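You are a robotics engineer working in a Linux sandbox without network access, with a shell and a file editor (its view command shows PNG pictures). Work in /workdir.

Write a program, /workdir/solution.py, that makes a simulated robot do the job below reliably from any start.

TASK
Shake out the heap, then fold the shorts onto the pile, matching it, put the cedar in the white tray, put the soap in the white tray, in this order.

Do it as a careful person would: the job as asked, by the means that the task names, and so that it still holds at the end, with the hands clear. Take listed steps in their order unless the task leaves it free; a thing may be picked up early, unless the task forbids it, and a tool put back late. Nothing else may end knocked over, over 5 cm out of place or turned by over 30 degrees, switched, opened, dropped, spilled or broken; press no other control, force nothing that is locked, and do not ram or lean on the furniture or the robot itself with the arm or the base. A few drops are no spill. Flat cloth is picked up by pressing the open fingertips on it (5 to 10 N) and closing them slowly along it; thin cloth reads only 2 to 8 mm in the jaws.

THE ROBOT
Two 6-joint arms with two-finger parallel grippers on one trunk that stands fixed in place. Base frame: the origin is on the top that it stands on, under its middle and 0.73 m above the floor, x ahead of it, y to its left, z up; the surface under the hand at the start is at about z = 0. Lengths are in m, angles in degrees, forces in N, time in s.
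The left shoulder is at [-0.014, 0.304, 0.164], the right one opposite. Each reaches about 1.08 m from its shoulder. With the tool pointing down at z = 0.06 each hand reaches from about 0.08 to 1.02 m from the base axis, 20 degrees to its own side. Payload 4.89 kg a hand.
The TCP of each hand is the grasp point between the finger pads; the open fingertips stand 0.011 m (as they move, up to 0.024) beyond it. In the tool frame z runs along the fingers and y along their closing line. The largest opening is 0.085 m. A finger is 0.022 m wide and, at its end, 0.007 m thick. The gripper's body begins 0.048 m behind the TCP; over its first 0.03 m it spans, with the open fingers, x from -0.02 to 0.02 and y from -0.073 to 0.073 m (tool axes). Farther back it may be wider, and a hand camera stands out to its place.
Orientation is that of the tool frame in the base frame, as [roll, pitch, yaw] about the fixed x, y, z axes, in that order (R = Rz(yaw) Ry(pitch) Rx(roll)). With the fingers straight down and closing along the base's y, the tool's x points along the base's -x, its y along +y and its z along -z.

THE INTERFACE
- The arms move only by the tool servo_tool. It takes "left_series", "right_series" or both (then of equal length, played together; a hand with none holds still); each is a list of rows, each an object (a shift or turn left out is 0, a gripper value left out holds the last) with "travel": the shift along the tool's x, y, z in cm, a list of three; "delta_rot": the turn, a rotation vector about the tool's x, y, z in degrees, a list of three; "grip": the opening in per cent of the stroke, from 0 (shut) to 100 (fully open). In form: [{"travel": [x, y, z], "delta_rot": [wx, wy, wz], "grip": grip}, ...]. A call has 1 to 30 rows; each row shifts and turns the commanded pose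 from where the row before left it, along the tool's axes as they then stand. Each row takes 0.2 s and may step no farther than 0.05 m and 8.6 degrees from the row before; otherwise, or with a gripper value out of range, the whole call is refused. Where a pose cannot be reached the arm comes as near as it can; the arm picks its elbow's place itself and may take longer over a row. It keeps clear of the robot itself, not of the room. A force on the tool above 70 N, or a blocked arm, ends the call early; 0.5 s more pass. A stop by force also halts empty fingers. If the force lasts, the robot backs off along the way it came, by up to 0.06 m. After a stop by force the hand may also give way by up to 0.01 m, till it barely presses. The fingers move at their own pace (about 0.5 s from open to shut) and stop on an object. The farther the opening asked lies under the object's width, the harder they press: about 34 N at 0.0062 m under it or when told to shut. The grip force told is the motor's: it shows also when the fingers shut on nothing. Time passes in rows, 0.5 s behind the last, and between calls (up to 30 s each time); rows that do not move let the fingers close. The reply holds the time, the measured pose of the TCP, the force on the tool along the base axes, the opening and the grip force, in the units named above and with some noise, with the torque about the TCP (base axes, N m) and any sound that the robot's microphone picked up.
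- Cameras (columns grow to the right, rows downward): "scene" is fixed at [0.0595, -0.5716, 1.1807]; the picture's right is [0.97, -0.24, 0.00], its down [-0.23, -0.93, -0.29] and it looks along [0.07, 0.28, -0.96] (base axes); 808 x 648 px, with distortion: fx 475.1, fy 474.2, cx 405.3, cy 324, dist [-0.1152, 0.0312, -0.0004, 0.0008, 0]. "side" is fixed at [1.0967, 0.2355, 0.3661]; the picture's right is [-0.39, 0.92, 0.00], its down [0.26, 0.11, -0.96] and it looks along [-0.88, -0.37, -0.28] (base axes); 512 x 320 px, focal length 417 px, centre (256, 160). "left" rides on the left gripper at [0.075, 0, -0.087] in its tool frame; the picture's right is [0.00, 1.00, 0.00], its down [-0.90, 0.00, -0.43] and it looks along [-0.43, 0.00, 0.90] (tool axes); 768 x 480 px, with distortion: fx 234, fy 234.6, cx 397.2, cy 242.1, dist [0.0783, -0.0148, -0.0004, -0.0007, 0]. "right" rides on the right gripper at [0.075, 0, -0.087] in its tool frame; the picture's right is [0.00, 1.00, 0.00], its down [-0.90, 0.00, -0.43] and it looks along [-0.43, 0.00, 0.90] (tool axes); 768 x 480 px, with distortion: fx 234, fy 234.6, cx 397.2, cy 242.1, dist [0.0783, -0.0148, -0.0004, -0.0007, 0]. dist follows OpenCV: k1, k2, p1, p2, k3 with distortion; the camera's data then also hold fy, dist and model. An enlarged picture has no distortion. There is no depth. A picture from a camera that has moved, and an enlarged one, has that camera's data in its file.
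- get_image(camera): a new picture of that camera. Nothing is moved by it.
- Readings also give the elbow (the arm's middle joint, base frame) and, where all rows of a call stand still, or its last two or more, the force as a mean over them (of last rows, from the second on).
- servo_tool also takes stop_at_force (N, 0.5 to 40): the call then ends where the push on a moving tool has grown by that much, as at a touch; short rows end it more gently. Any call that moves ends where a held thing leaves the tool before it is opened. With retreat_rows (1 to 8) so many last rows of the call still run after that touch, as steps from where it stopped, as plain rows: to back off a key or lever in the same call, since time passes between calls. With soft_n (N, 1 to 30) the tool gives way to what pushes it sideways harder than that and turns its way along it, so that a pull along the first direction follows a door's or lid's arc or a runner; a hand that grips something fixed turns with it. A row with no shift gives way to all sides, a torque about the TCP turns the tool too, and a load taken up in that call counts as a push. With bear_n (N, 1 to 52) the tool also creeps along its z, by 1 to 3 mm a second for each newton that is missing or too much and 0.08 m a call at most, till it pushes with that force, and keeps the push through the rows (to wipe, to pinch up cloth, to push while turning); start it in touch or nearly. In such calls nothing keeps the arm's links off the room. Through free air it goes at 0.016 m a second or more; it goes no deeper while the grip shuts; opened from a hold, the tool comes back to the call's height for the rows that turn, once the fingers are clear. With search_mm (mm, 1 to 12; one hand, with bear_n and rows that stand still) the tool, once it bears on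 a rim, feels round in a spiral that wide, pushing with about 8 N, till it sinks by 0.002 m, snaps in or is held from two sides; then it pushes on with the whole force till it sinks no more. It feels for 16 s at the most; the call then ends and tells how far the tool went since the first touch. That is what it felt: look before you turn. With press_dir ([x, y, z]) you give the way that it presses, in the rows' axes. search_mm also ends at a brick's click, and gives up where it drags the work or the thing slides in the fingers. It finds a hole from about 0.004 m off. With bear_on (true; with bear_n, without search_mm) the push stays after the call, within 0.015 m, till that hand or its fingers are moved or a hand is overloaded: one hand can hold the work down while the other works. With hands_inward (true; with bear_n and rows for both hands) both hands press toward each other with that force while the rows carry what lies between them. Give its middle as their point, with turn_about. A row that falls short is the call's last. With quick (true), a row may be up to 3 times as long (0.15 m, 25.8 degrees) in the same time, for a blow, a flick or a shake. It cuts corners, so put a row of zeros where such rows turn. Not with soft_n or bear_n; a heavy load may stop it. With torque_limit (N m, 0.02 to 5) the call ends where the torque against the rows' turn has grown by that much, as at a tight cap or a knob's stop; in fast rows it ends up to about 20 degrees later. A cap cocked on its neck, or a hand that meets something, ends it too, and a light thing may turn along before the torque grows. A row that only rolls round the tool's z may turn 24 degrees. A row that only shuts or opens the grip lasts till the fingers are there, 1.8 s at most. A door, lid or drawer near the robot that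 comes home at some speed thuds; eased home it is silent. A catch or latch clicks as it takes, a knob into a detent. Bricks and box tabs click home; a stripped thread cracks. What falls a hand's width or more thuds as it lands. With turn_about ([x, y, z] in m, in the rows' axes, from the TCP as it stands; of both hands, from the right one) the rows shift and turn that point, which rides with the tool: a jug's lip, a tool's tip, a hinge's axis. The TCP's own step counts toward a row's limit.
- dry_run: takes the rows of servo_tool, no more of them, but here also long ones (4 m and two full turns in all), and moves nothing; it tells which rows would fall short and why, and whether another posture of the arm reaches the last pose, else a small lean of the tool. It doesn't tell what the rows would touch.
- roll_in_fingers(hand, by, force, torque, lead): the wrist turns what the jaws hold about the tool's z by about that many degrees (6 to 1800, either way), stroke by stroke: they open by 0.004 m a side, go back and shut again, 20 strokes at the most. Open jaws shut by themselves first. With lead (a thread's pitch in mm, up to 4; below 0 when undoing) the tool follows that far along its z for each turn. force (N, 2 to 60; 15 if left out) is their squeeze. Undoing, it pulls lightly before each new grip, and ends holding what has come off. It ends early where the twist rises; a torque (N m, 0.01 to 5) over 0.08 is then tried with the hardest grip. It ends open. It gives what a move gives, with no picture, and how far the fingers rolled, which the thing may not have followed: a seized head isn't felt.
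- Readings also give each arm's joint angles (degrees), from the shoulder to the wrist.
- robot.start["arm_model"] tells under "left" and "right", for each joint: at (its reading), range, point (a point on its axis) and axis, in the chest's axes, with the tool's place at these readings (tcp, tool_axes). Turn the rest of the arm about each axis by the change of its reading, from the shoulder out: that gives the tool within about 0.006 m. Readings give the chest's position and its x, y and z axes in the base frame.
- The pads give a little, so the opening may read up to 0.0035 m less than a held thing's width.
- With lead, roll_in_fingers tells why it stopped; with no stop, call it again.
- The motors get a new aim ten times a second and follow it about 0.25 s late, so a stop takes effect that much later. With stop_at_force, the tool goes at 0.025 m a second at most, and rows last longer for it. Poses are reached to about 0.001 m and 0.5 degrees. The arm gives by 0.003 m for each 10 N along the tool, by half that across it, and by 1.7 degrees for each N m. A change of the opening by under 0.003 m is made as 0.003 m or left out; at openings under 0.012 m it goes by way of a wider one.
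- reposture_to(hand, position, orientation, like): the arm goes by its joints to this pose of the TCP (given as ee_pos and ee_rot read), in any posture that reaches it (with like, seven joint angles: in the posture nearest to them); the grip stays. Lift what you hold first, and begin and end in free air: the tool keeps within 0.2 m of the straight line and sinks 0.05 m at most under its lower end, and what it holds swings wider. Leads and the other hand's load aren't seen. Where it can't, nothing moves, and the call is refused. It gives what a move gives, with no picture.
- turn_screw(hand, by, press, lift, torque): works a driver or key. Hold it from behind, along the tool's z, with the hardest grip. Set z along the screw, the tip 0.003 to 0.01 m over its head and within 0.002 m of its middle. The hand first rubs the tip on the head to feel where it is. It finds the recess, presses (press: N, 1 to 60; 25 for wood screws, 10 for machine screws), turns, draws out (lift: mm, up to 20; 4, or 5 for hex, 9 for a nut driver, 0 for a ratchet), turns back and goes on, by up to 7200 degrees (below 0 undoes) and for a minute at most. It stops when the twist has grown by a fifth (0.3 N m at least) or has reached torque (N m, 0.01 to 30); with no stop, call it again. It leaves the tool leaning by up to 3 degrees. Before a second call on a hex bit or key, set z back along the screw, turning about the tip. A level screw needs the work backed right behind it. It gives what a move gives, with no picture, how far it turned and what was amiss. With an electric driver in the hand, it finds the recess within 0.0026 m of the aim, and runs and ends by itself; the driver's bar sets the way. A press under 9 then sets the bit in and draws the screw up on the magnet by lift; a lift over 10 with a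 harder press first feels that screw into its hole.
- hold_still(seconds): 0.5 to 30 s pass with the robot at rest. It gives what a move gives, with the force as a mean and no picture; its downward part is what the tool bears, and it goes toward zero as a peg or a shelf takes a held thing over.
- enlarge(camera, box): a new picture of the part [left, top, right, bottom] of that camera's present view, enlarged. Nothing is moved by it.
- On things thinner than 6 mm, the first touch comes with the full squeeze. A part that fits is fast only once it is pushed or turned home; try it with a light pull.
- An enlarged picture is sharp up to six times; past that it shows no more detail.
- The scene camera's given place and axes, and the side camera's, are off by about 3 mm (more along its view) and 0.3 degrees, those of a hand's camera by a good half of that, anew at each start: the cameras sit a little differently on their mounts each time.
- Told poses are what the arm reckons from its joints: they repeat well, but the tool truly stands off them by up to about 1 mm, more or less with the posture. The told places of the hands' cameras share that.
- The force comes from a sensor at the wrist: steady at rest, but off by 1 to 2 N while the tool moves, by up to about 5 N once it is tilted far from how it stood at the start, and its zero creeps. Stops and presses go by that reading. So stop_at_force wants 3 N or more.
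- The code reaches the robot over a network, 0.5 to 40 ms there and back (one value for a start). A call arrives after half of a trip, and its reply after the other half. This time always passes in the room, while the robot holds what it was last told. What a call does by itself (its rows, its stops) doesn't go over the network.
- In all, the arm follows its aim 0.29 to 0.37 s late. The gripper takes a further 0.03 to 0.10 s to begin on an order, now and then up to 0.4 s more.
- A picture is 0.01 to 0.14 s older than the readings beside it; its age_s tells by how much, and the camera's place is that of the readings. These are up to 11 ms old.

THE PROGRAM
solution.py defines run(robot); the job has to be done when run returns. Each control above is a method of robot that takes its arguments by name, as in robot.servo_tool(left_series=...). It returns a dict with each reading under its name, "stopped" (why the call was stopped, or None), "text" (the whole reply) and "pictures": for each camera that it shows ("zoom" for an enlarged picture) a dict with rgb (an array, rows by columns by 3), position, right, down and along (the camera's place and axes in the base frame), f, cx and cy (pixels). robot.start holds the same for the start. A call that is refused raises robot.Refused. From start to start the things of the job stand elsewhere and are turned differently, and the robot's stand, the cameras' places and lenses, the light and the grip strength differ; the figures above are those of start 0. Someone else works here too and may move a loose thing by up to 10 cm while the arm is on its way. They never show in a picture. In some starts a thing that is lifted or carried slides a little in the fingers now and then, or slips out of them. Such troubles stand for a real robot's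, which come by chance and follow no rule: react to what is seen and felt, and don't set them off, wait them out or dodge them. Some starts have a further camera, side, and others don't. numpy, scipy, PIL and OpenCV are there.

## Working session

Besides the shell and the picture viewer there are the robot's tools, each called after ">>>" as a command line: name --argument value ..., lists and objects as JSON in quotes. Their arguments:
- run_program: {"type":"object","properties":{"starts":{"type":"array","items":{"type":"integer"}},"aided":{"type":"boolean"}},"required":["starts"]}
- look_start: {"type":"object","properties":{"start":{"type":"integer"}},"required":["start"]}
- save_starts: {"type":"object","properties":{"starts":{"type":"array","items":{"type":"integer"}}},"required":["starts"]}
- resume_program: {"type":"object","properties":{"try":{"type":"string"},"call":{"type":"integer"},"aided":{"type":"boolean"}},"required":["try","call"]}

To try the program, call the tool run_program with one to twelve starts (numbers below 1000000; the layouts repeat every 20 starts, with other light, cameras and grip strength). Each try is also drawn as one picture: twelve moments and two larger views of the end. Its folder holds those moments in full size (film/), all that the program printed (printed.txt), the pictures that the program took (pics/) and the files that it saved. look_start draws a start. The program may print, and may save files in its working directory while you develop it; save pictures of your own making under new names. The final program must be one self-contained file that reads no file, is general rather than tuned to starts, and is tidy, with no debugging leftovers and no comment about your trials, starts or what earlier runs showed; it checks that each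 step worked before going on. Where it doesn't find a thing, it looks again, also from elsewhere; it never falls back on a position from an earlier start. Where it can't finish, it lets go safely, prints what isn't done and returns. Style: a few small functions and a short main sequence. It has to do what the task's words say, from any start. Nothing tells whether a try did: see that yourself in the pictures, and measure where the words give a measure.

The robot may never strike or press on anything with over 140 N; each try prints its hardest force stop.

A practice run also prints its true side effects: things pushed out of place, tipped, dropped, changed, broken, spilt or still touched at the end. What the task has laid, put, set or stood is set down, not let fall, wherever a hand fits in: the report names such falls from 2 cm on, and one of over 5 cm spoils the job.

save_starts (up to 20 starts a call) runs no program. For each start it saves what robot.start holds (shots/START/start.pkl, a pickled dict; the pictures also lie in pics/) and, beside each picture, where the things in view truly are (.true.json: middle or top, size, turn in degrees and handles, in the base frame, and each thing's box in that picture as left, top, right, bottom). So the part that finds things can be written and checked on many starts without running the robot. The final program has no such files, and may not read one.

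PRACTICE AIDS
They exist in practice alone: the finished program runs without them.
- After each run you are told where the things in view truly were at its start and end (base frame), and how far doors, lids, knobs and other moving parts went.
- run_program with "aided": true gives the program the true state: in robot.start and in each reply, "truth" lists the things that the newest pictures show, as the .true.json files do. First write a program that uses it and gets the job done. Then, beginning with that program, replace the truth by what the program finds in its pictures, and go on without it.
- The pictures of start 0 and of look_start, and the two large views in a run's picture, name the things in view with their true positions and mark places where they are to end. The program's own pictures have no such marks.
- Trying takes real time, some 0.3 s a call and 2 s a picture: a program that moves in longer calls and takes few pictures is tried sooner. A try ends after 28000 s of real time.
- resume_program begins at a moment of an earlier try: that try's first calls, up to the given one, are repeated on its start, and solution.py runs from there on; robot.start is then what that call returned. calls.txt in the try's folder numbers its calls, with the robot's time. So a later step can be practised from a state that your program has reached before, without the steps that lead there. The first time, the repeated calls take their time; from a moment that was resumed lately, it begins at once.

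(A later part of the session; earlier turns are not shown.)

```bash
cd /workdir; sed -n 330,900p dev/prog.py
```

```text
def catch_tip(arms, edge):
    """Draw the hanging cloth out along the table; if it is at its full length, pinch its tip with the left hand."""
    arms.move(0.04, left=[REST["left"], (0.42, -0.22, 0.22, -80, 15, 0)],
              right=[(0.42, -0.50, 0.48, -90, -50, 0), (0.42, -0.87, 0.22, -90, -35, 0)])
    arms.check_hold(["right"])
    spot, tip = tip_of(cloth_mask(arms.picture("left")) & (GRID[..., 0] < edge - 0.01), 90)
    length = np.linalg.norm(np.r_[tip, 0] - arms.pose("right")[:3])
    print('tip', spot, tip, round(length, 3))
    if length > 0.54 and np.linalg.norm(spot - RIGHT_BASE) > 0.27:
        pinch_at(arms, left=(*spot, PINCH_Z, -120, 25, 0))
        return min(length, HEM_SPAN)


def spread(arms, span, end, edge):
    """Shake what both hands hold, hang it over the table's front edge and draw it back flat to x = end."""
    def carry(step, *stations):
        arms.carry(step, left=[(x, LANE + span / 2, z, tilt / 3 - 90, tilt, 0) for x, z, tilt, _ in stations],
                   right=[(x, LANE - span / 2, z, -90, tilt, 0) for x, z, _, tilt in stations])

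    carry(0.045, (0.48, 0.50, 45, 0))
    arms.shake(HANDS, 0.06, 3)
    carry(0.04, (edge + 0.07, 0.49, 50, 15), (edge + 0.06, 0.25, 30, -10), (edge + 0.03, 0.06, 15, -15))
    carry(0.03, (edge - 0.02, 0.04, 10, -15), (end, 0.035, 10, -35))
    arms.let_go(HANDS)
    arms.move(left=[(0.30, 0.0, 0.22, -70, 10, 0)], right=[(0.40, -0.66, 0.22, -60, -25, 0)])


# ---------------------------------------------------------------- folding

VARIANT = 0


def halve(arms, waist, yaw, edge):
    """Lift the flat shorts by the centre seam, so that the halves hang together, and draw them onto the table."""
    first = max(0.036, 0.192 - waist[0])
    near, far = [(*waist + along * unit(yaw), PINCH_Z, yaw, -35, 0) for along in (first, 0.272)]
    arms.move(grip=65, left=[(0.27, -0.15, 0.14, 0, -33, 0), raised(near, 0.04), near],
              right=[(0.55, -0.42, 0.14, 0, -33, 0), raised(far, 0.04) + [0.02, 0, 0, 0, 0, 0], far])
    arms.pinch(HANDS)
    out = edge + 0.045
    arms.carry(0.035,
               left=[(0.29, -0.38, 0.10, -5, -30, 0), (0.36, -0.32, 0.19, -30, -12, 0), (0.43, -0.28, 0.33, -55, 15, 0),
                     (0.46, -0.30, 0.575, -75, 50, 0)],
               right=[(0.505, -0.41, 0.07, 0, -40, 0), (0.535, -0.43, 0.13, -25, -40, 0), (0.53, -0.44, 0.22, -55, -30, 0),
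                      (0.48, -0.40, 0.38, -90, -35, 0)])
    arms.shake(HANDS, 0.05, 2)
    if VARIANT == 0:
        arms.carry(0.035, left=[(out, -0.295, 0.535, -75, 58, 0), (out, -0.295, 0.218, -75, 38, 0)],
                   right=[(out, -0.446, 0.37, -90, -30, 0), (out, -0.446, 0.052, -90, -30, 0)])
        left, right = [], []
        for part in np.linspace(0, 1, 7)[1:]:
            cos, sin = unit(90 * min(1, 1.15 * part))
            x, y = out - 0.285 * part, -0.446 + 0.041 * part
            right.append((x, y, 0.035, -90 + 28 * sin, -25, 0))
            left.append((x - 0.107 * sin, y + 0.16 + 0.04 * sin, 0.043 + 0.15 * cos, -75, 38 - 11 * part, 0))
        arms.carry(0.028, left=left, right=right)
    else:
        arms.carry(0.035, left=[(out, -0.28, 0.52, -75, 57, 0), (out, -0.21, 0.11, -75, 30, 0)],
                   right=[(out, -0.44, 0.372, -90, -30, 0), (out, -0.425, 0.055, -90, -30, 0)])
        arms.carry(0.028, left=[(edge - 0.04, -0.24, 0.05, -70, 27, 0), (edge - 0.13, -0.285, 0.045, -62, 27, 0),
                                (0.22, -0.2, 0.043, -75, 27, 0)],
                   right=[(edge + 0.04, -0.445, 0.04, -75, -25, 0), (edge, -0.465, 0.035, -62, -25, 0),
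                          (0.325, -0.396, 0.035, -62, -25, 0)])
    arms.grip(HANDS, 45)
    arms.move(left=[(0.22, -0.15, 0.13, -75, 27, 0)], right=[(0.37, -0.45, 0.11, -62, -25, 0)])


def fold_onto_pile(arms, waist, yaw, pile, pile_yaw):
    """Lift the halved shorts by the line of the cross fold and lay them on the pile, legs underneath."""
    right, left = waist + turned([(0.241, 0.03), (0.253, 0.241)], yaw)
    span, line = np.linalg.norm(left - right) - 0.002, heading(left - right)
    arms.move(grip=75, left=[(0.53, -0.15, 0.15, line, -15, 0), *[(*left, z, line, -15, 0) for z in (0.08, 0.032)]],
              right=[(*right, z, line, 0, 0) for z in (0.15, 0.08, 0.032)])
    arms.pinch(HANDS, 75)

    def carry(step, *stations):
        arms.carry(step, right=[(x, y, z, line, max(0, tilt / 2), roll) for x, y, z, line, tilt, roll in stations],
                   left=[(*(x, y) + span * unit(line), z, line, tilt, roll) for x, y, z, line, tilt, roll in stations])

    def over_pile(along, z, tilt, roll):
        return *pile + turned((along, -0.139), pile_yaw), z, pile_yaw + line - yaw + 1.5, tilt, roll

    lean = np.interp(pile[1], [0.08, 0.19], [5, 30])
    carry(0.04, (0.365, -0.39, 0.2, 30, -15, 0), (0.38, -0.33, 0.32, 45, -15, 0))
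    arms.shake(HANDS, 0.06, 2)
    carry(0.04, (0.36, -0.2, 0.33, 75, 5, 10), over_pile(-0.01, 0.33, lean, 30))
    carry(0.025, over_pile(-0.115, 0.30, lean, 45))
    arms.robot.hold_still(seconds=0.6)
    carry(0.025, over_pile(-0.048, 0.212, lean, 40), over_pile(0.042, 0.142, 5, 35), over_pile(0.125, 0.078, 5, 30))
    arms.grip(HANDS, 45)
    arms.move(0.03, **{hand: [arms.pose(hand) + [0.035, 0, 0.06, 0, 0, 0]] for hand in HANDS})
    arms.move(left=[REST["left"]], right=[(0.46, -0.25, 0.25, 45, -10, 0)])


def matches_pile(arms, pile, pile_yaw):
    cloth = cloth_mask(look_at_pile(arms, pile[1]), 0.055)
    points = turned(GRID[cloth > 0] - pile, -pile_yaw)
    print('laid', np.percentile(points, [0.1, 99.9], axis=0).T.round(3), misfit(cloth, pile + turned(FOLDED, pile_yaw), 1))
    return True


def find_pile(arms):
    for y in (0.13, 0.05, 0.22):
        if pose := pile_pose(look_at_pile(arms, y)):
            return pose
    raise Trouble("the pile is not in view")


def clear_hands(arms):
    """After a mishap: bring any cloth that hangs from a hand down on the free table, and take both hands aside."""
    poses = {hand: arms.pose(hand) for hand in HANDS}
    holders = [hand for hand in HANDS if arms.holds_cloth(hand) and (poses[hand][2] > 0.06 or poses[hand][0] > 0.58)][-1:]
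    free = [hand for hand in HANDS if hand not in holders]
    arms.grip(free, 65)
    x, _, z = np.minimum(*poses.values())[:3]
    arms.move(**{hand: [poses[hand] + [0.06 * (x < 0.34), 0, max(0, 0.12 - z), 0, 0, 0]] for hand in HANDS})
    arms.move(**{hand: [ASIDE[hand]] for hand in free})
    for hand in holders:
        high, low = (55, 20) if hand == "left" else (-55, -25)
        arms.move(**{hand: [(0.46, np.clip(poses[hand][1], -0.5, 0), 0.6, -80, high, 0),
                            (0.40, -0.3, 0.55, -80, high, 0), (0.38, -0.42, 0.07, -80, low, 0)]})
        arms.let_go([hand])
        arms.move(**{hand: [ASIDE[hand]]})


def advance(arms, stage, edge):
    """Look at how the shorts lie after that stage, take them one stage further and name it."""
    picture = look_at_table(arms)
    cloth = cloth_mask(picture)
    if half := lies_as(HALF, cloth, edge, (0.19, -0.21), -62):
        pile = find_pile(arms)
        fold_onto_pile(arms, *half, *pile)
        return "folded" if matches_pile(arms, *pile) else "heap"
    if flat := lies_as(FLAT, cloth, edge, (0.16, LANE), 0):
        halve(arms, *flat, edge)
        return "heap"
    if stage == "heap" or GRID[cloth > 0, 1].max() > -0.06:
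        grab_heap(arms, cloth_mask(picture, 0.06))
        shake_in_right_hand(arms)
        lay_trailing(arms)
        return "trail"
    if stage in ("diagonal", "hems") and (corners := waist_corners(cloth, edge)):
        pinch_at(arms, left=(*corners[0], PINCH_Z, -90, 10, 0), right=(*corners[1], PINCH_Z, -90, -15, 0))
        spread(arms, np.linalg.norm(corners[0] - corners[1]) - 0.003, 0.187, edge)
        return "spread"
    if stage == "diagonal" and (corners := hem_corners(cloth, edge)):
        pinch_at(arms, left=(*corners[0], PINCH_Z, -90, 10, 0), right=right_over(corners[1]))
        spread(arms, HEM_SPAN, 0.115, edge)
        return "hems"
    pinch_at(arms, right=right_over(tip_of(cloth & (GRID[..., 0] < edge - 0.02), 90 if stage == "trail" else 0)[0]))
    shake_in_right_hand(arms)
    if span := catch_tip(arms, edge):
        spread(arms, span, 0.115, edge)
        return "diagonal"
    lay_trailing(arms)
    return "trail"


ROUNDS = 30


def fold_shorts(arms):
    stage, edge, mishaps = "heap", table_edge(look_at_table(arms)), 0
    for _ in range(ROUNDS):
        try:
            stage, mishaps = advance(arms, stage, edge), 0
            print('->', stage)
        except Trouble as trouble:
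            print('TROUBLE', trouble)
            mishaps += 1
            if mishaps > 1:
                stage = "trail" if stage == "heap" else "heap"
            with suppress(Trouble):
                clear_hands(arms)
        if stage == "folded":
            return
    raise Trouble("they would not come to lie neatly")


# ---------------------------------------------------------------- cedar and soap

def find(arms, *names):
    """The footprints of the named things, looking from further places until all have been seen."""
    found = dict.fromkeys(names)
    for x, y, z in (0.52, 0.12, 0.24), (0.53, 0.0, 0.14), (0.53, 0.23, 0.14), (0.42, -0.08, 0.24), (0.42, 0.28, 0.24):
        arms.move(left=[(x, y, z, 0, -15, 0)], grip=100)
        picture = arms.picture("left")
        found = {name: found[name] or footprint(picture, name) for name in names}
        if all(found.values()):
            return found.values()
    raise Trouble("not in view: " + ", ".join(name for name in names if not found[name]))


def pick(arms, name, spot, yaw, twist):
    """Grip a small thing low down with the left hand, after a last look from just above it."""
    opening = (THINGS[name][1][1] + 0.014) / 0.00085
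    for _ in range(3):
        arms.move(left=[(*spot, 0.095, yaw, 0, 0)], grip=opening)
        aim, (spot, yaw) = spot, footprint(arms.picture("left"), name) or (spot, yaw)
        if np.linalg.norm(spot - aim) < 0.01:
            break
    arms.move(left=[(*spot, 0.075, yaw + twist, 0, 0)])
    if arms.touch_down("left", 0.062) > 0.046:
        raise Trouble(f"the fingers did not get round the {name}")
    arms.move(left=[raised(arms.pose("left"), 0.011)])
    arms.grip(["left"], 0)
    if arms.width("left") < 0.012:
        raise Trouble(f"the fingers missed the {name}")


def put_in_tray(arms, name, side):
    """Set a thing down in the tray's left (side 1) or right (side -1) half, and look that it is there."""
    for attempt in range(7):
        (spot, yaw), (tray, tray_yaw) = find(arms, name, "tray")
        if all(abs(turned(spot - tray, -tray_yaw)) < [0.02, 0.045]):
            return
        try:
            pick(arms, name, spot, yaw, -90 if attempt % 3 == 2 else 0)
            over = raised(arms.pose("left"), 0.036)
            arms.carry(left=[over, (*tray + turned((0, 0.024 * side), tray_yaw), over[2], tray_yaw, 0, 0)])
            arms.touch_down("left", 0.05)
        except Trouble as trouble:
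            print('TROUBLE', trouble)
        arms.let_go(["left"], min(100, (arms.width("left") + 0.008) / 0.00085))
    raise Trouble("it would not stay in the tray")


def run(robot):
    arms = Arms(robot)
    steps = [("shaking out the shorts and folding them onto the pile", fold_shorts),
             ("putting the cedar in the tray", lambda arms: put_in_tray(arms, "cedar", 1)),
             ("putting the soap in the tray", lambda arms: put_in_tray(arms, "soap", -1))]
    for number, (_, step) in enumerate(steps):
        try:
            step(arms)
        except Trouble as trouble:
            print(f"Stopped ({trouble}). Not done:", "; ".join(name for name, _ in steps[number:]))
            return
```

>>> run_program --starts '[13,19,16,18]' --aided true

```text
start 13: the program ran to its end; ended at 292 s after 139 calls; force stops 0; side effects: none; picture: runs/024_start13/film.png
truly, at the start (base frame, m): green shorts middle [0.299, -0.269, 0.033], its own corners (two of the hem, then the upper outer ends) [[0.253, -0.259, 0.001], [0.262, -0.388, 0.001], [0.367, -0.387, 0.006], [0.392, -0.239, 0.002]], the middle of its top edge [0.319, -0.345, 0.001], 18% lying open; cedar middle [0.466, 0.002, 0.02], turned 93.0 degrees; cedar dish top [0.477, 0.217, 0.012], turned 87.0 degrees; soap middle [0.47, 0.082, 0.018], turned 78.0 degrees; white tray middle [0.477, 0.217, 0.017], turned 87.0 degrees; linen board middle [0.316, 0.13, 0.004], turned 87.0 degrees; folded orange shorts middle [0.264, 0.137, 0.032], turned 88.0 degrees; folded orange shorts middle [0.284, 0.136, 0.016], turned 86.0 degrees
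truly, at the end (base frame, m): green shorts middle [0.283, 0.11, 0.05], its own corners (two of the hem, then the upper outer ends) [[0.158, 0.248, 0.047], [0.224, 0.303, 0.051], [0.159, 0.153, 0.071], [0.184, 0.16, 0.053]], the middle of its top edge [0.136, -0.001, 0.047], 31% lying open; cedar middle [0.482, 0.245, 0.024], turned 88.0 degrees; cedar dish top [0.478, 0.217, 0.012], turned 87.0 degrees; soap middle [0.477, 0.194, 0.022], turned 88.0 degrees; white tray middle [0.478, 0.217, 0.017], turned 87.0 degrees; linen board middle [0.316, 0.13, 0.004], turned 87.0 degrees; folded orange shorts middle [0.264, 0.137, 0.032], turned 88.0 degrees; folded orange shorts middle [0.284, 0.136, 0.016], turned 86.0 degrees
variant 1
-> trail
tip [ 0.4179941  -0.31025356] [ 0.418 -0.291] 0.62
-> diagonal
waist [ 0.319 -0.209] [ 0.301 -0.559] 0.35 0.055 True
tip [ 0.50015634 -0.34943712] [ 0.495 -0.33 ] 0.588
-> diagonal
waist [ 0.315 -0.202] [ 0.532 -0.631] 0.481 0.05 False
-> hems
lies 0.5 [ 0.102 -0.409] -1.2 0.158 [0.574 0.545 0.523 0.505]
waist [ 0.561 -0.229] [ 0.548 -0.605] 0.376 0.004 True
-> spread
lies 0.5 [ 0.138 -0.397] 0.1 0.011 [0.398 0.443 0.481 0.514]
-> heap
lies 0 [ 0.184 -0.188] -62.0 0.023 [0.207 0.231 0.257 0.274]
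pile [0.265 0.138] -2 2.65
WARN 89 {'right wall': (0.017, 9)}
laid [[-0.117  0.143]
 [-0.165  0.159]] 0.04393
-> folded
cedar 15 0 [0.467 0.005 0.   ]
tray 30 0 [ 0.479  0.218 -2.816]
cedar 13 0 [0.466 0.004 0.   ]
117 stopped in row 9 (left hand): the force on the tool changed by as much as was asked; the commanded pose now lies on the row's line, as far along as the tool got
121 stopped in row 9 (left hand): the force on the tool changed by as much as was asked; the commanded pose now lies on the row's line, as far along as the tool got
cedar 47 1 [0.483 0.245 0.   ]
tray 26 0 [ 0.479  0.218 -2.663]
soap 62 1 [  0.472   0.084 -11.31 ]
tray 26 0 [ 0.479  0.218 -2.664]
soap 46 4 [  0.471   0.083 -12.397]
131 stopped in row 10 (left hand): the force on the tool changed by as much as was asked; the commanded pose now lies on the row's line, as far along as the tool got
135 stopped in row 9 (left hand): the force on the tool changed by as much as was asked; the commanded pose now lies on the row's line, as far along as the tool got
soap 25 1 [ 0.479  0.196 -2.49 ]
tray 28 0 [ 0.479  0.218 -2.663]

start 19: the program ran to its end; ended at 299 s after 141 calls; force stops 0; side effects: none; picture: runs/024_start19/film.png
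truly, at the start (base frame, m): green shorts middle [0.299, -0.319, 0.033], its own corners (two of the hem, then the upper outer ends) [[0.253, -0.309, 0.001], [0.262, -0.438, 0.001], [0.367, -0.437, 0.006], [0.392, -0.289, 0.002]], the middle of its top edge [0.319, -0.395, 0.001], 18% lying open; cedar middle [0.489, 0.047, 0.02], turned 104.0 degrees; cedar dish top [0.459, 0.26, 0.012], turned 98.0 degrees; soap middle [0.478, 0.126, 0.018], turned 89.0 degrees; folded orange shorts middle [0.265, 0.14, 0.032], turned 99.0 degrees; folded orange shorts middle [0.282, 0.139, 0.016], turned 97.0 degrees; linen board middle [0.317, 0.144, 0.004], turned 98.0 degrees
truly, at the end (base frame, m): green shorts middle [0.288, 0.113, 0.05], its own corners (two of the hem, then the upper outer ends) [[0.203, 0.274, 0.042], [0.189, 0.256, 0.052], [0.136, 0.131, 0.042], [0.159, 0.13, 0.068]], the middle of its top edge [0.162, -0.033, 0.054], 31% lying open; cedar middle [0.458, 0.286, 0.024], turned 98.0 degrees; cedar dish top [0.459, 0.26, 0.012], turned 98.0 degrees; soap middle [0.462, 0.236, 0.022], turned 98.0 degrees; white tray middle [0.459, 0.26, 0.017], turned 98.0 degrees; linen board middle [0.317, 0.144, 0.004], turned 98.0 degrees; folded orange shorts middle [0.265, 0.14, 0.032], turned 99.0 degrees; folded orange shorts middle [0.282, 0.139, 0.016], turned 97.0 degrees
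variant 1
lies 0 [ 0.137 -0.225] -66.9 0.177 [0.177 0.203 0.192 0.183]
-> trail
tip [ 0.3784859 -0.2856365] [ 0.376 -0.266] 0.644
22 stopped in row 4 (left hand): the held thing left the tool; the commanded pose is now the measured one
TROUBLE stopped in row 4 (left hand): the held thing left the tool; the commanded pose is now the measured one
tip [ 0.41085386 -0.46094266] [ 0.406 -0.442] 0.48
-> trail
tip [ 0.46535107 -0.34568056] [ 0.469 -0.327] 0.587
-> diagonal
waist [ 0.519 -0.271] [ 0.507 -0.608] 0.337 0.01 True
-> spread
lies 0.5 [ 0.151 -0.391] -1.2 0.021 [0.374 0.427 0.472 0.506]
-> heap
lies 0 [ 0.196 -0.201] -61.2 0.034 [0.2   0.225 0.246 0.268]
pile [0.264 0.141] 9 2.89
laid [[-0.125  0.145]
 [-0.169  0.144]] 0.02483
-> folded
cedar 18 0 [ 0.487  0.049 14.744]
tray 30 0 [0.458 0.259 8.13 ]
cedar 23 0 [ 0.487  0.046 14.036]
119 stopped in row 9 (left hand): the force on the tool changed by as much as was asked; the commanded pose now lies on the row's line, as far along as the tool got
123 stopped in row 9 (left hand): the force on the tool changed by as much as was asked; the commanded pose now lies on the row's line, as far along as the tool got
cedar 56 0 [0.457 0.284 8.13 ]
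tray 24 0 [0.458 0.259 8.13 ]
soap 79 0 [0.477 0.126 0.   ]
tray 24 0 [0.458 0.259 8.13 ]
soap 64 3 [0.477 0.126 0.   ]
133 stopped in row 9 (left hand): the force on the tool changed by as much as was asked; the commanded pose now lies on the row's line, as far along as the tool got
137 stopped in row 8 (left hand): the force on the tool changed by as much as was asked; the commanded pose now lies on the row's line, as far along as the tool got
soap 35 0 [0.461 0.236 7.595]
tray 23 0 [0.458 0.259 8.13 ]

start 16: the program ran to its end; ended at 369 s after 177 calls; force stops 0; side effects: none; picture: runs/024_start16/film.png
truly, at the start (base frame, m): green shorts middle [0.299, -0.269, 0.033], its own corners (two of the hem, then the upper outer ends) [[0.253, -0.259, 0.001], [0.262, -0.388, 0.001], [0.367, -0.387, 0.006], [0.392, -0.239, 0.002]], the middle of its top edge [0.319, -0.345, 0.001], 18% lying open; cedar middle [0.462, -0.012, 0.02], turned 91.0 degrees; cedar dish top [0.481, 0.202, 0.012], turned 85.0 degrees; soap middle [0.469, 0.068, 0.018], turned 76.0 degrees; linen board middle [0.316, 0.122, 0.004], turned 85.0 degrees; folded orange shorts middle [0.264, 0.13, 0.032], turned 86.0 degrees; white tray middle [0.481, 0.202, 0.017], turned 85.0 degrees; folded orange shorts middle [0.285, 0.126, 0.016], turned 84.0 degrees
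truly, at the end (base frame, m): green shorts middle [0.253, 0.036, 0.049], its own corners (two of the hem, then the upper outer ends) [[0.271, -0.151, 0.011], [0.226, 0.276, 0.05], [0.175, 0.176, 0.085], [0.132, -0.105, 0.008]], the middle of its top edge [0.224, 0.033, 0.041], 36% lying open; cedar middle [0.486, 0.228, 0.024], turned 86.0 degrees; cedar dish top [0.481, 0.202, 0.012], turned 85.0 degrees; soap middle [0.482, 0.179, 0.022], turned 85.0 degrees; white tray middle [0.481, 0.202, 0.017], turned 85.0 degrees; linen board middle [0.316, 0.122, 0.004], turned 85.0 degrees; folded orange shorts middle [0.264, 0.13, 0.032], turned 86.0 degrees; folded orange shorts middle [0.285, 0.126, 0.016], turned 83.0 degrees
variant 0
-> trail
tip [ 0.3578862  -0.31501707] [ 0.363 -0.296] 0.619
-> diagonal
waist [ 0.543 -0.29 ] [ 0.458 -0.659] 0.379 0.009 True
-> spread
lies 0.5 [ 0.143 -0.397] -0.7 0.011 [0.396 0.443 0.481 0.512]
TROUBLE the left hand did not get there
tip [ 0.47830272 -0.5709187 ] [ 0.473 -0.552] 0.391
-> trail
tip [ 0.33029923 -0.32838246] [ 0.324 -0.311] 0.605
-> diagonal
waist [ 0.427 -0.346] [ 0.547 -0.565] 0.25 0.007 True
-> hems
waist [ 0.576 -0.245] [ 0.546 -0.614] 0.37 0.011 True
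-> spread
lies 0.5 [ 0.149 -0.395] -0.6 0.01 [0.393 0.445 0.485 0.514]
-> heap
lies 0 [ 0.181 -0.209] -59.4 0.024 [0.198 0.224 0.254 0.274]
pile [0.268 0.132] -4 3.04
laid [[-0.118  0.142]
 [-0.253  0.146]] 0.091455236
-> folded
cedar 13 0 [ 0.462 -0.007  0.   ]
tray 35 0 [ 0.483  0.202 -4.899]
cedar 16 0 [ 0.461 -0.011  0.   ]
155 stopped in row 9 (left hand): the force on the tool changed by as much as was asked; the commanded pose now lies on the row's line, as far along as the tool got
159 stopped in row 8 (left hand): the force on the tool changed by as much as was asked; the commanded pose now lies on the row's line, as far along as the tool got
cedar 42 0 [ 0.488  0.227 -5.711]
tray 31 0 [ 0.483  0.202 -5.194]
soap 69 0 [  0.47    0.07  -14.036]
tray 29 0 [ 0.483  0.202 -5.194]
soap 44 3 [  0.469   0.069 -14.036]
169 stopped in row 9 (left hand): the force on the tool changed by as much as was asked; the commanded pose now lies on the row's line, as far along as the tool got
173 stopped in row 8 (left hand): the force on the tool changed by as much as was asked; the commanded pose now lies on the row's line, as far along as the tool got
soap 22 0 [ 0.483  0.179 -5.711]
tray 30 0 [ 0.482  0.202 -4.97 ]

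start 18: the program ran to its end; ended at 247 s after 122 calls; force stops 0; side effects: none; picture: runs/024_start18/film.png
truly, at the start (base frame, m): green shorts middle [0.311, -0.311, 0.033], its own corners (two of the hem, then the upper outer ends) [[0.357, -0.321, 0.001], [0.348, -0.192, 0.001], [0.243, -0.193, 0.006], [0.218, -0.341, 0.002]], the middle of its top edge [0.291, -0.235, 0.001], 18% lying open; cedar middle [0.463, 0.009, 0.02], turned 88.0 degrees; cedar dish top [0.493, 0.222, 0.012], turned 82.0 degrees; soap middle [0.474, 0.088, 0.018], turned 73.0 degrees; folded orange shorts middle [0.273, 0.161, 0.032], turned 83.0 degrees; folded orange shorts middle [0.291, 0.153, 0.016], turned 81.0 degrees; linen board middle [0.324, 0.15, 0.004], turned 82.0 degrees; white tray middle [0.493, 0.222, 0.017], turned 82.0 degrees
truly, at the end (base frame, m): green shorts middle [0.284, 0.136, 0.051], its own corners (two of the hem, then the upper outer ends) [[0.217, 0.295, 0.054], [0.252, 0.314, 0.042], [0.16, 0.215, 0.063], [0.164, 0.165, 0.042]], the middle of its top edge [0.121, 0.053, 0.07], 31% lying open; cedar middle [0.497, 0.245, 0.024], turned 83.0 degrees; cedar dish top [0.493, 0.22, 0.012], turned 82.0 degrees; soap middle [0.49, 0.195, 0.022], turned 82.0 degrees; white tray middle [0.493, 0.22, 0.017], turned 82.0 degrees; linen board middle [0.324, 0.15, 0.004], turned 82.0 degrees; folded orange shorts middle [0.273, 0.161, 0.032], turned 83.0 degrees; folded orange shorts middle [0.291, 0.153, 0.016], turned 81.0 degrees
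variant 0
-> trail
tip [ 0.38023865 -0.33810198] [ 0.379 -0.318] 0.596
-> diagonal
waist [ 0.397 -0.336] [ 0.526 -0.541] 0.242 0.005 True
-> hems
lies 0.5 [ 0.104 -0.395] -0.5 0.16 [0.562 0.545 0.519 0.505]
waist [ 0.557 -0.212] [ 0.569 -0.576] 0.364 0.006 True
-> spread
lies 0.5 [ 0.144 -0.407] 0.3 0.013 [0.386 0.431 0.471 0.501]
-> heap
lies 0 [ 0.175 -0.215] -58.1 0.067 [0.135 0.216 0.257 0.274]
pile [0.274 0.161] -7 2.92
laid [[-0.138  0.14 ]
 [-0.161  0.152]] 0.026740002
-> folded
cedar 17 0 [0.462 0.011 0.   ]
tray 27 0 [ 0.493  0.22  -7.853]
cedar 20 0 [ 0.462  0.009 -2.699]
100 stopped in row 9 (left hand): the force on the tool changed by as much as was asked; the commanded pose now lies on the row's line, as far along as the tool got
104 stopped in row 9 (left hand): the force on the tool changed by as much as was asked; the commanded pose now lies on the row's line, as far along as the tool got
cedar 58 0 [ 0.497  0.244 -7.125]
tray 21 0 [ 0.492  0.22  -7.722]
soap 68 1 [  0.474   0.088 -17.354]
tray 24 0 [ 0.492  0.22  -7.883]
soap 50 5 [  0.472   0.088 -18.435]
114 stopped in row 10 (left hand): the force on the tool changed by as much as was asked; the commanded pose now lies on the row's line, as far along as the tool got
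118 stopped in row 9 (left hand): the force on the tool changed by as much as was asked; the commanded pose now lies on the row's line, as far along as the tool got
soap 42 0 [ 0.49   0.195 -7.595]
tray 24 0 [ 0.492  0.219 -7.595]
```

```bash
cd /workdir/dev; cp prog.py prog_024.py; cat fin.py; cat v.py; python3 fin.py ../runs/024_start13 ../runs/024_start19 ../runs/024_start16 ../runs/024_start18; ls ../runs/024_start13 ../runs/024_start13/pics | head -120
```

```text
"""fin.py RUNDIR...: final fold in the pile's frame"""
import sys,glob,json,numpy as np,cv2,geo,m,re
def R(a): a=np.radians(a); return np.array([[np.cos(a),np.sin(a)],[-np.sin(a),np.cos(a)]])
def view(p,c,yaw,z,res=0.001):
    us=np.arange(0.2,-0.2,-res); vs=np.arange(0.21,-0.21,-res); U,V=np.meshgrid(us,vs,indexing='ij')
    P=np.stack([U,V],-1)@R(yaw)+c; uv=geo.project(p,np.dstack([P,U*0+z])).astype(np.float32)
    im=cv2.remap(np.ascontiguousarray(p['rgb'][:,:,::-1]),uv[...,0],uv[...,1],cv2.INTER_CUBIC)
    px=lambda u,v:(int((0.21-v)/res),int((0.2-u)/res))
    cv2.rectangle(im,px(0.139,0.1585),px(-0.139,-0.1585),(0,0,255),1); return im,px
if __name__=='__main__':
  ims=[]
  for d in sys.argv[1:]:
    d='/workdir/runs/'+d
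    calls=[l for l in open(d+'/log.txt') if l.startswith('#') and 'get_i' in l]
    pics=[f for f in sorted(glob.glob(d+'/pics/*.png')) if '/000_' not in f]
    for c,f in zip(calls,pics):
        if 'matches_pile' not in c and not('find_pile' in c and not ims): continue
        T=json.load(open(d+'/truth_%03d.json'%int(c.split()[0][1:])))
        pile=[x for g in sorted(glob.glob(d+'/truth_*.json')) for x in json.load(open(g)) if x['name'].startswith('folded') and x['centre'][2]>0.025][-1]
        cen,yaw=np.array(pile['centre'][:2]),pile['yaw']-90
        im,px=view(geo.loadpic(f),cen,yaw,0.055 if 'matches' in c else 0.036)
        if 'matches' in c:
            g=[x for x in T if 'green' in x['name']][0]; loc=lambda P:((np.array(P)[...,:2]-cen)@R(yaw).T)
            print(d[-11:],'corners',loc(g['corners']).round(3).tolist(),'own',loc(g['own_corners']).round(3).tolist(),'neck',loc(g['neck']).round(3),'top',g['top_z'],'open',g['lies_open'])
            for q in loc(g['corners']): cv2.circle(im,px(*q),3,(255,0,0),-1)
        cv2.putText(im,d[-11:],(4,14),0,0.5,(0,255,255),1); ims.append(im)
  m.montage(ims,H=350)
#!/usr/bin/env python3
"""v.py RUNDIR [lo hi] [cam]: top views with truth corners"""
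import sys,glob,os,json,numpy as np,cv2,geo,m
d='/workdir/runs/'+sys.argv[1]; lo=int(sys.argv[2]) if len(sys.argv)>2 else 1; hi=int(sys.argv[3]) if len(sys.argv)>3 else 9999
cam=sys.argv[4] if len(sys.argv)>4 else ''
res=float(sys.argv[5]) if len(sys.argv)>5 else 0.003
pics=[f for f in sorted(glob.glob(d+'/pics/*.png'),key=lambda f:int(os.path.basename(f).split('_')[0])) if not os.path.basename(f).startswith('000')]
tr=sorted(glob.glob(d+'/truth_*.json'),key=lambda f:int(f.split('_')[-1][:-5]))
out=[]
for i,f in enumerate(pics):
    n=int(os.path.basename(f).split('_')[0])
    if 'side' in f or 'scene' in f or not lo<=n<=hi or cam.strip('-') not in f.split('/')[-1]: continue
    p=geo.loadpic(f); X=(0.02,0.66); Y=(-0.9,0.0) if p['position'][1]<-0.05 else (-0.2,0.45)
    im=geo.top(p,0.006,X,Y,res,False)
    if len(tr)==len(pics):
        g=[x for x in json.load(open(tr[i])) if 'green' in x['name'] and 'own_corners' in x]
        for k,c in enumerate(g[0]['own_corners'] if g else []):
            pt=(int((Y[1]-c[1])/res),int((X[1]-c[0])/res)); cv2.circle(im,pt,3,(0,0,255) if k<2 else (255,0,0),-1)
        n=f"{n}/{tr[i].split('_')[-1][:-5]}"
    cv2.putText(im,f'{n} {f.split("_")[-1][0]}',(3,14),0,0.5,(0,255,255),1); out.append(im)
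m.montage(out,H=out[0].shape[0])
024_start13 corners [[-0.113, 0.107], [-0.125, -0.141], [0.136, -0.158], [0.144, 0.115]] own [[-0.11, 0.107], [-0.046, 0.165], [-0.105, 0.012], [-0.081, 0.02]] neck [-0.123 -0.142] top 0.073 open 0.31
024_start19 corners [[0.141, 0.102], [-0.062, 0.136], [-0.132, -0.165], [0.131, -0.169]] own [[-0.04, 0.142], [-0.057, 0.126], [-0.129, 0.011], [-0.106, 0.007]] neck [-0.129 -0.155] top 0.075 open 0.31
024_start16 corners [[-0.046, 0.151], [-0.121, -0.255], [0.027, -0.28], [0.148, 0.113]] own [[0.027, -0.28], [-0.048, 0.143], [-0.092, 0.04], [-0.115, -0.244]] neck [-0.033 -0.1  ] top 0.096 open 0.36
024_start18 corners [[-0.036, 0.161], [-0.138, -0.136], [0.118, -0.162], [0.138, 0.118]] own [[-0.072, 0.126], [-0.039, 0.149], [-0.119, 0.04], [-0.109, -0.009]] neck [-0.138 -0.126] top 0.072 open 0.31
../runs/024_start13:
calls.txt
film
film.png
log.txt
pics
printed.txt
solution.py
truth_002.json
truth_004.json
truth_013.json
truth_019.json
truth_030.json
truth_036.json
truth_047.json
truth_058.json
truth_069.json
truth_071.json
truth_073.json
truth_075.json
truth_077.json
truth_079.json
truth_081.json
truth_084.json
truth_086.json
truth_088.json
truth_090.json
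truth_092.json
truth_094.json
truth_096.json
truth_098.json
truth_100.json
truth_102.json
truth_104.json
truth_107.json
truth_109.json
truth_111.json
truth_113.json
truth_115.json
truth_125.json
truth_127.json
truth_129.json
truth_139.json

../runs/024_start13/pics:
000_left.json
000_left.png
000_right.json
000_right.png
000_scene.json
000_scene.png
000_side.json
000_side.png
002_right.json
002_right.png
004_right.json
004_right.png
017_right.json
017_right.png
026_left.json
026_left.png
041_right.json
041_right.png
050_left.json
050_left.png
065_right.json
065_right.png
079_right.json
079_right.png
093_right.json
093_right.png
096_side.json
096_side.png
098_side.json
098_side.png
100_side.json
100_side.png
103_side.json
103_side.png
105_side.json
105_side.png
107_side.json
107_side.png
111_side.json
111_side.png
113_right.json
113_right.png
115_left.json
115_left.png
117_side.json
117_side.png
120_side.json
120_side.png
122_side.json
122_side.png
124_side.json
124_side.png
126_side.json
126_side.png
128_side.json
128_side.png
130_side.json
130_side.png
133_side.json
133_side.png
136_side.json
136_side.png
138_side.json
138_side.png
140_left.json
140_left.png
142_left.json
142_left.png
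145_left.json
145_left.png
156_left.json
156_left.png
158_left.json
158_left.png
160_left.json
```

View /workdir/dev/a.jpg

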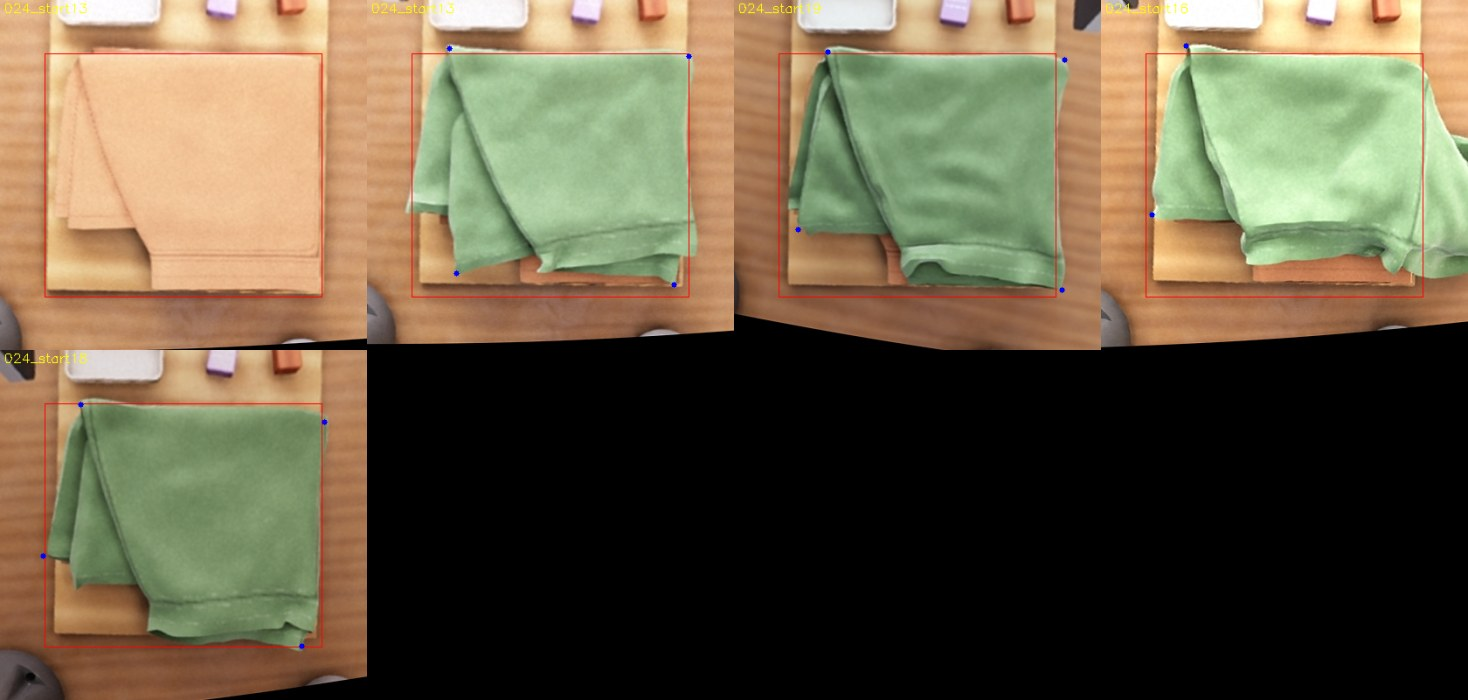

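```bash
cd /workdir/dev; for s in 13 19 16 18; do echo == $s; grep -n -E "halve|fold_onto" ../runs/024_start$s/log.txt | cut -c1-260 | head -60; done | head -150
```

```text
== 13
241:#70 servo move<halve<advance<fold_shorts t=191.9 rt=22 14:01:41  
245:#71 get_i move<halve<advance<fold_shorts t=None rt=3 14:01:44  side
247:#72 servo pinch<halve<advance<fold_shorts t=194.9 rt=35 14:02:19  
251:#73 get_i pinch<halve<advance<fold_shorts t=None rt=1 14:02:21  side
253:#74 servo move<carry<halve<advance<fold_shorts t=199.9 rt=48 14:03:09  
257:#75 get_i move<carry<halve<advance<fold_shorts t=None rt=1 14:03:10  side
259:#76 servo shake<halve<advance<fold_shorts t=202.2 rt=14 14:03:24  
263:#77 get_i shake<halve<advance<fold_shorts t=None rt=3 14:03:27  side
265:#78 servo move<carry<halve<advance<fold_shorts t=206.6 rt=23 14:03:50  
269:#79 get_i move<carry<halve<advance<fold_shorts t=None rt=1 14:03:51  side
271:#80 servo move<carry<halve<advance<fold_shorts t=210.8 rt=28 14:04:19  
275:#81 get_i move<carry<halve<advance<fold_shorts t=None rt=1 14:04:20  side
277:#82 servo grip<halve<advance<fold_shorts t=211.9 rt=8 14:04:28  
281:#83 servo move<halve<advance<fold_shorts t=213.2 rt=8 14:04:37  
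285:#84 get_i move<halve<advance<fold_shorts t=None rt=2 14:04:39  side
299:#89 servo move<fold_onto_pile<advance<fold_shorts t=223.1 rt=16 14:05:10  
303:#90 get_i move<fold_onto_pile<advance<fold_shorts t=None rt=1 14:05:11  side
305:#91 servo pinch<fold_onto_pile<advance<fold_shorts t=231.1 rt=148 14:07:40  
309:#92 get_i pinch<fold_onto_pile<advance<fold_shorts t=None rt=2 14:07:42  side
311:#93 servo move<carry<carry<fold_onto_pile<advance t=233.6 rt=29 14:08:11  
315:#94 get_i move<carry<carry<fold_onto_pile<advance t=None rt=1 14:08:13  side
317:#95 servo shake<fold_onto_pile<advance<fold_shorts t=235.9 rt=32 14:08:44  
321:#96 get_i shake<fold_onto_pile<advance<fold_shorts t=None rt=2 14:08:46  side
323:#97 servo move<carry<carry<fold_onto_pile<advance t=239.4 rt=77 14:10:03  
327:#98 get_i move<carry<carry<fold_onto_pile<advance t=None rt=2 14:10:05  side
329:#99 servo move<carry<carry<fold_onto_pile<advance t=241.1 rt=34 14:10:39  
333:#100 get_i move<carry<carry<fold_onto_pile<advance t=None rt=2 14:10:41  side
335:#101 hold_ fold_onto_pile<advance<fold_shorts t=242.2 rt=18 14:10:59  
339:#102 get_i fold_onto_pile<advance<fold_shorts t=None rt=2 14:11:01  side
341:#103 servo move<carry<carry<fold_onto_pile<advance t=246.0 rt=93 14:12:34  
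345:#104 get_i move<carry<carry<fold_onto_pile<advance t=None rt=3 14:12:37  side
347:#105 servo grip<fold_onto_pile<advance<fold_shorts t=247.6 rt=28 14:13:05  
351:#106 servo move<fold_onto_pile<advance<fold_shorts t=248.9 rt=18 14:13:23  
355:#107 get_i move<fold_onto_pile<advance<fold_shorts t=None rt=1 14:13:25  side
357:#108 servo move<fold_onto_pile<advance<fold_shorts t=253.9 rt=7 14:13:32  
361:#109 get_i move<fold_onto_pile<advance<fold_shorts t=None rt=1 14:13:33  side
== 19
235:#72 servo move<halve<advance<fold_shorts t=203.6 rt=11 14:03:01  
239:#73 get_i move<halve<advance<fold_shorts t=None rt=2 14:03:03  side
241:#74 servo pinch<halve<advance<fold_shorts t=206.5 rt=18 14:03:20  
245:#75 get_i pinch<halve<advance<fold_shorts t=None rt=2 14:03:23  side
247:#76 servo move<carry<halve<advance<fold_shorts t=211.4 rt=31 14:03:53  
251:#77 get_i move<carry<halve<advance<fold_shorts t=None rt=1 14:03:54  side
253:#78 servo shake<halve<advance<fold_shorts t=213.7 rt=15 14:04:09  
257:#79 get_i shake<halve<advance<fold_shorts t=None rt=1 14:04:10  side
259:#80 servo move<carry<halve<advance<fold_shorts t=218.0 rt=35 14:04:45  
263:#81 get_i move<carry<halve<advance<fold_shorts t=None rt=2 14:04:47  side
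265:#82 servo move<carry<halve<advance<fold_shorts t=222.1 rt=72 14:05:59  
269:#83 get_i move<carry<halve<advance<fold_shorts t=None rt=1 14:06:00  side
271:#84 servo grip<halve<advance<fold_shorts t=223.5 rt=18 14:06:18  
275:#85 servo move<halve<advance<fold_shorts t=224.8 rt=13 14:06:31  
279:#86 get_i move<halve<advance<fold_shorts t=None rt=1 14:06:32  side
292:#91 servo move<fold_onto_pile<advance<fold_shorts t=234.4 rt=11 14:07:04  
296:#92 get_i move<fold_onto_pile<advance<fold_shorts t=None rt=1 14:07:06  side
298:#93 servo pinch<fold_onto_pile<advance<fold_shorts t=238.3 rt=57 14:08:03  
302:#94 get_i pinch<fold_onto_pile<advance<fold_shorts t=None rt=1 14:08:04  side
304:#95 servo move<carry<carry<fold_onto_pile<advance t=241.0 rt=40 14:08:44  
308:#96 get_i move<carry<carry<fold_onto_pile<advance t=None rt=2 14:08:46  side
310:#97 servo shake<fold_onto_pile<advance<fold_shorts t=243.2 rt=53 14:09:39  
314:#98 get_i shake<fold_onto_pile<advance<fold_shorts t=None rt=3 14:09:42  side
316:#99 servo move<carry<carry<fold_onto_pile<advance t=246.6 rt=67 14:10:49  
320:#100 get_i move<carry<carry<fold_onto_pile<advance t=None rt=1 14:10:50  side
322:#101 servo move<carry<carry<fold_onto_pile<advance t=248.2 rt=37 14:11:28  
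326:#102 get_i move<carry<carry<fold_onto_pile<advance t=None rt=2 14:11:29  side
328:#103 hold_ fold_onto_pile<advance<fold_shorts t=249.4 rt=18 14:11:47  
332:#104 get_i fold_onto_pile<advance<fold_shorts t=None rt=1 14:11:48  side
334:#105 servo move<carry<carry<fold_onto_pile<advance t=253.1 rt=80 14:13:08  
338:#106 get_i move<carry<carry<fold_onto_pile<advance t=None rt=2 14:13:10  side
340:#107 servo grip<fold_onto_pile<advance<fold_shorts t=254.1 rt=18 14:13:28  
344:#108 servo move<fold_onto_pile<advance<fold_shorts t=255.3 rt=17 14:13:45  
348:#109 get_i move<fold_onto_pile<advance<fold_shorts t=None rt=1 14:13:46  side
350:#110 servo move<fold_onto_pile<advance<fold_shorts t=260.5 rt=8 14:13:54  
354:#111 get_i move<fold_onto_pile<advance<fold_shorts t=None rt=2 14:13:56  side
== 16
141:#42 servo move<halve<advance<fold_shorts t=101.4 rt=7 13:49:09  
145:#43 get_i move<halve<advance<fold_shorts t=None rt=1 13:49:11  side
147:#44 servo pinch<halve<advance<fold_shorts t=105.2 rt=32 13:49:42  
151:#45 get_i pinch<halve<advance<fold_shorts t=None rt=2 13:49:44  side
153:#46 servo move<carry<halve<advance<fold_shorts t=107.4 rt=19 13:50:03  
157:#47 get_i move<carry<halve<advance<fold_shorts t=None rt=1 13:50:04  side
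367:#108 servo move<halve<advance<fold_shorts t=276.9 rt=21 14:12:18  
371:#109 get_i move<halve<advance<fold_shorts t=None rt=1 14:12:20  side
373:#110 servo pinch<halve<advance<fold_shorts t=280.1 rt=56 14:13:16  
377:#111 get_i pinch<halve<advance<fold_shorts t=None rt=3 14:13:19  side
379:#112 servo move<carry<halve<advance<fold_shorts t=284.9 rt=89 14:14:48  
383:#113 get_i move<carry<halve<advance<fold_shorts t=None rt=1 14:14:49  side
385:#114 servo shake<halve<advance<fold_shorts t=287.1 rt=37 14:15:26  
389:#115 get_i shake<halve<advance<fold_shorts t=None rt=1 14:15:28  side
391:#116 servo move<carry<halve<advance<fold_shorts t=290.7 rt=58 14:16:26  
395:#117 get_i move<carry<halve<advance<fold_shorts t=None rt=1 14:16:27  side
397:#118 servo move<carry<halve<advance<fold_shorts t=295.1 rt=70 14:17:37  
401:#119 get_i move<carry<halve<advance<fold_shorts t=None rt=2 14:17:40  side
403:#120 servo grip<halve<advance<fold_shorts t=296.9 rt=22 14:18:02  
407:#121 servo move<halve<advance<fold_shorts t=298.1 rt=12 14:18:14  
411:#122 get_i move<halve<advance<fold_shorts t=None rt=1 14:18:15  side
424:#127 servo move<fold_onto_pile<advance<fold_shorts t=308.1 rt=11 14:18:45  
428:#128 get_i move<fold_onto_pile<advance<fold_shorts t=None rt=1 14:18:46  side
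430:#129 servo pinch<fold_onto_pile<advance<fold_shorts t=312.0 rt=59 14:19:45  
434:#130 get_i pinch<fold_onto_pile<advance<fold_shorts t=None rt=2 14:19:47  side
436:#131 servo move<carry<carry<fold_onto_pile<advance t=314.5 rt=38 14:20:26  
440:#132 get_i move<carry<carry<fold_onto_pile<advance t=None rt=1 14:20:27  side
442:#133 servo shake<fold_onto_pile<advance<fold_shorts t=316.7 rt=28 14:20:55  
446:#134 get_i shake<fold_onto_pile<advance<fold_shorts t=None rt=1 14:20:56  side
448:#135 servo move<carry<carry<fold_onto_pile<advance t=320.0 rt=44 14:21:40  
452:#136 get_i move<carry<carry<fold_onto_pile<advance t=None rt=1 14:21:41  side
454:#137 servo move<carry<carry<fold_onto_pile<advance t=321.6 rt=20 14:22:01  
458:#138 get_i move<carry<carry<fold_onto_pile<advance t=None rt=1 14:22:02  side
460:#139 hold_ fold_onto_pile<advance<fold_shorts t=322.7 rt=13 14:22:15  
464:#140 get_i fold_onto_pile<advance<fold_shorts t=None rt=1 14:22:17  side
466:#141 servo move<carry<carry<fold_onto_pile<advance t=326.3 rt=52 14:23:09  
470:#142 get_i move<carry<carry<fold_onto_pile<advance t=None rt=1 14:23:10  side
472:#143 servo grip<fold_onto_pile<advance<fold_shorts t=327.5 rt=15 14:23:25  
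476:#144 servo move<fold_onto_pile<advance<fold_shorts t=328.7 rt=9 14:23:34  
480:#145 get_i move<fold_onto_pile<advance<fold_shorts t=None rt=2 14:23:36  side
482:#146 servo move<fold_onto_pile<advance<fold_shorts t=333.3 rt=7 14:23:43  
486:#147 get_i move<fold_onto_pile<advance<fold_shorts t=None rt=1 14:23:44  side
== 18
183:#53 servo move<halve<advance<fold_shorts t=148.3 rt=10 13:54:20  
187:#54 get_i move<halve<advance<fold_shorts t=None rt=2 13:54:22  side
189:#55 servo pinch<halve<advance<fold_shorts t=152.3 rt=42 13:55:04  
193:#56 get_i pinch<halve<advance<fold_shorts t=None rt=4 13:55:08  side
195:#57 servo move<carry<halve<advance<fold_shorts t=157.3 rt=81 13:56:29  
199:#58 get_i move<carry<halve<advance<fold_shorts t=None rt=2 13:56:31  side
201:#59 servo shake<halve<advance<fold_shorts t=159.7 rt=27 13:56:58  
205:#60 get_i shake<halve<advance<fold_shorts t=None rt=1 13:57:00  side
207:#61 servo move<carry<halve<advance<fold_shorts t=163.5 rt=38 13:57:38  
211:#62 get_i move<carry<halve<advance<fold_shorts t=None rt=2 13:57:40  side
213:#63 servo move<carry<halve<advance<fold_shorts t=168.1 rt=42 13:58:22  
217:#64 get_i move<carry<halve<advance<fold_shorts t=None rt=1 13:58:23  side
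219:#65 servo grip<halve<advance<fold_shorts t=170.0 rt=11 13:58:35  
223:#66 servo move<halve<advance<fold_shorts t=171.3 rt=7 13:58:42  
227:#67 get_i move<halve<advance<fold_shorts t=None rt=1 13:58:43  side
240:#72 servo move<fold_onto_pile<advance<fold_shorts t=181.4 rt=8 13:59:05  
244:#73 get_i move<fold_onto_pile<advance<fold_shorts t=None rt=1 13:59:07  side
246:#74 servo pinch<fold_onto_pile<advance<fold_shorts t=185.2 rt=35 13:59:42  
250:#75 get_i pinch<fold_onto_pile<advance<fold_shorts t=None rt=3 13:59:44  side
252:#76 servo move<carry<carry<fold_onto_pile<advance t=187.7 rt=22 14:00:06  
256:#77 get_i move<carry<carry<fold_onto_pile<advance t=None rt=1 14:00:07  side
258:#78 servo shake<fold_onto_pile<advance<fold_shorts t=190.1 rt=17 14:00:25  
262:#79 get_i shake<fold_onto_pile<advance<fold_shorts t=None rt=1 14:00:26  side
264:#80 servo move<carry<carry<fold_onto_pile<advance t=193.5 rt=26 14:00:52  
268:#81 get_i move<carry<carry<fold_onto_pile<advance t=None rt=1 14:00:53  side
270:#82 servo move<carry<carry<fold_onto_pile<advance t=195.2 rt=18 14:01:11  
274:#83 get_i move<carry<carry<fold_onto_pile<advance t=None rt=3 14:01:14  side
276:#84 hold_ fold_onto_pile<advance<fold_shorts t=196.4 rt=17 14:01:31  
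280:#85 get_i fold_onto_pile<advance<fold_shorts t=None rt=2 14:01:33  side
282:#86 servo move<carry<carry<fold_onto_pile<advance t=200.2 rt=64 14:02:37  
286:#87 get_i move<carry<carry<fold_onto_pile<advance t=None rt=2 14:02:39  side
288:#88 servo grip<fold_onto_pile<advance<fold_shorts t=202.2 rt=17 14:02:56  
```

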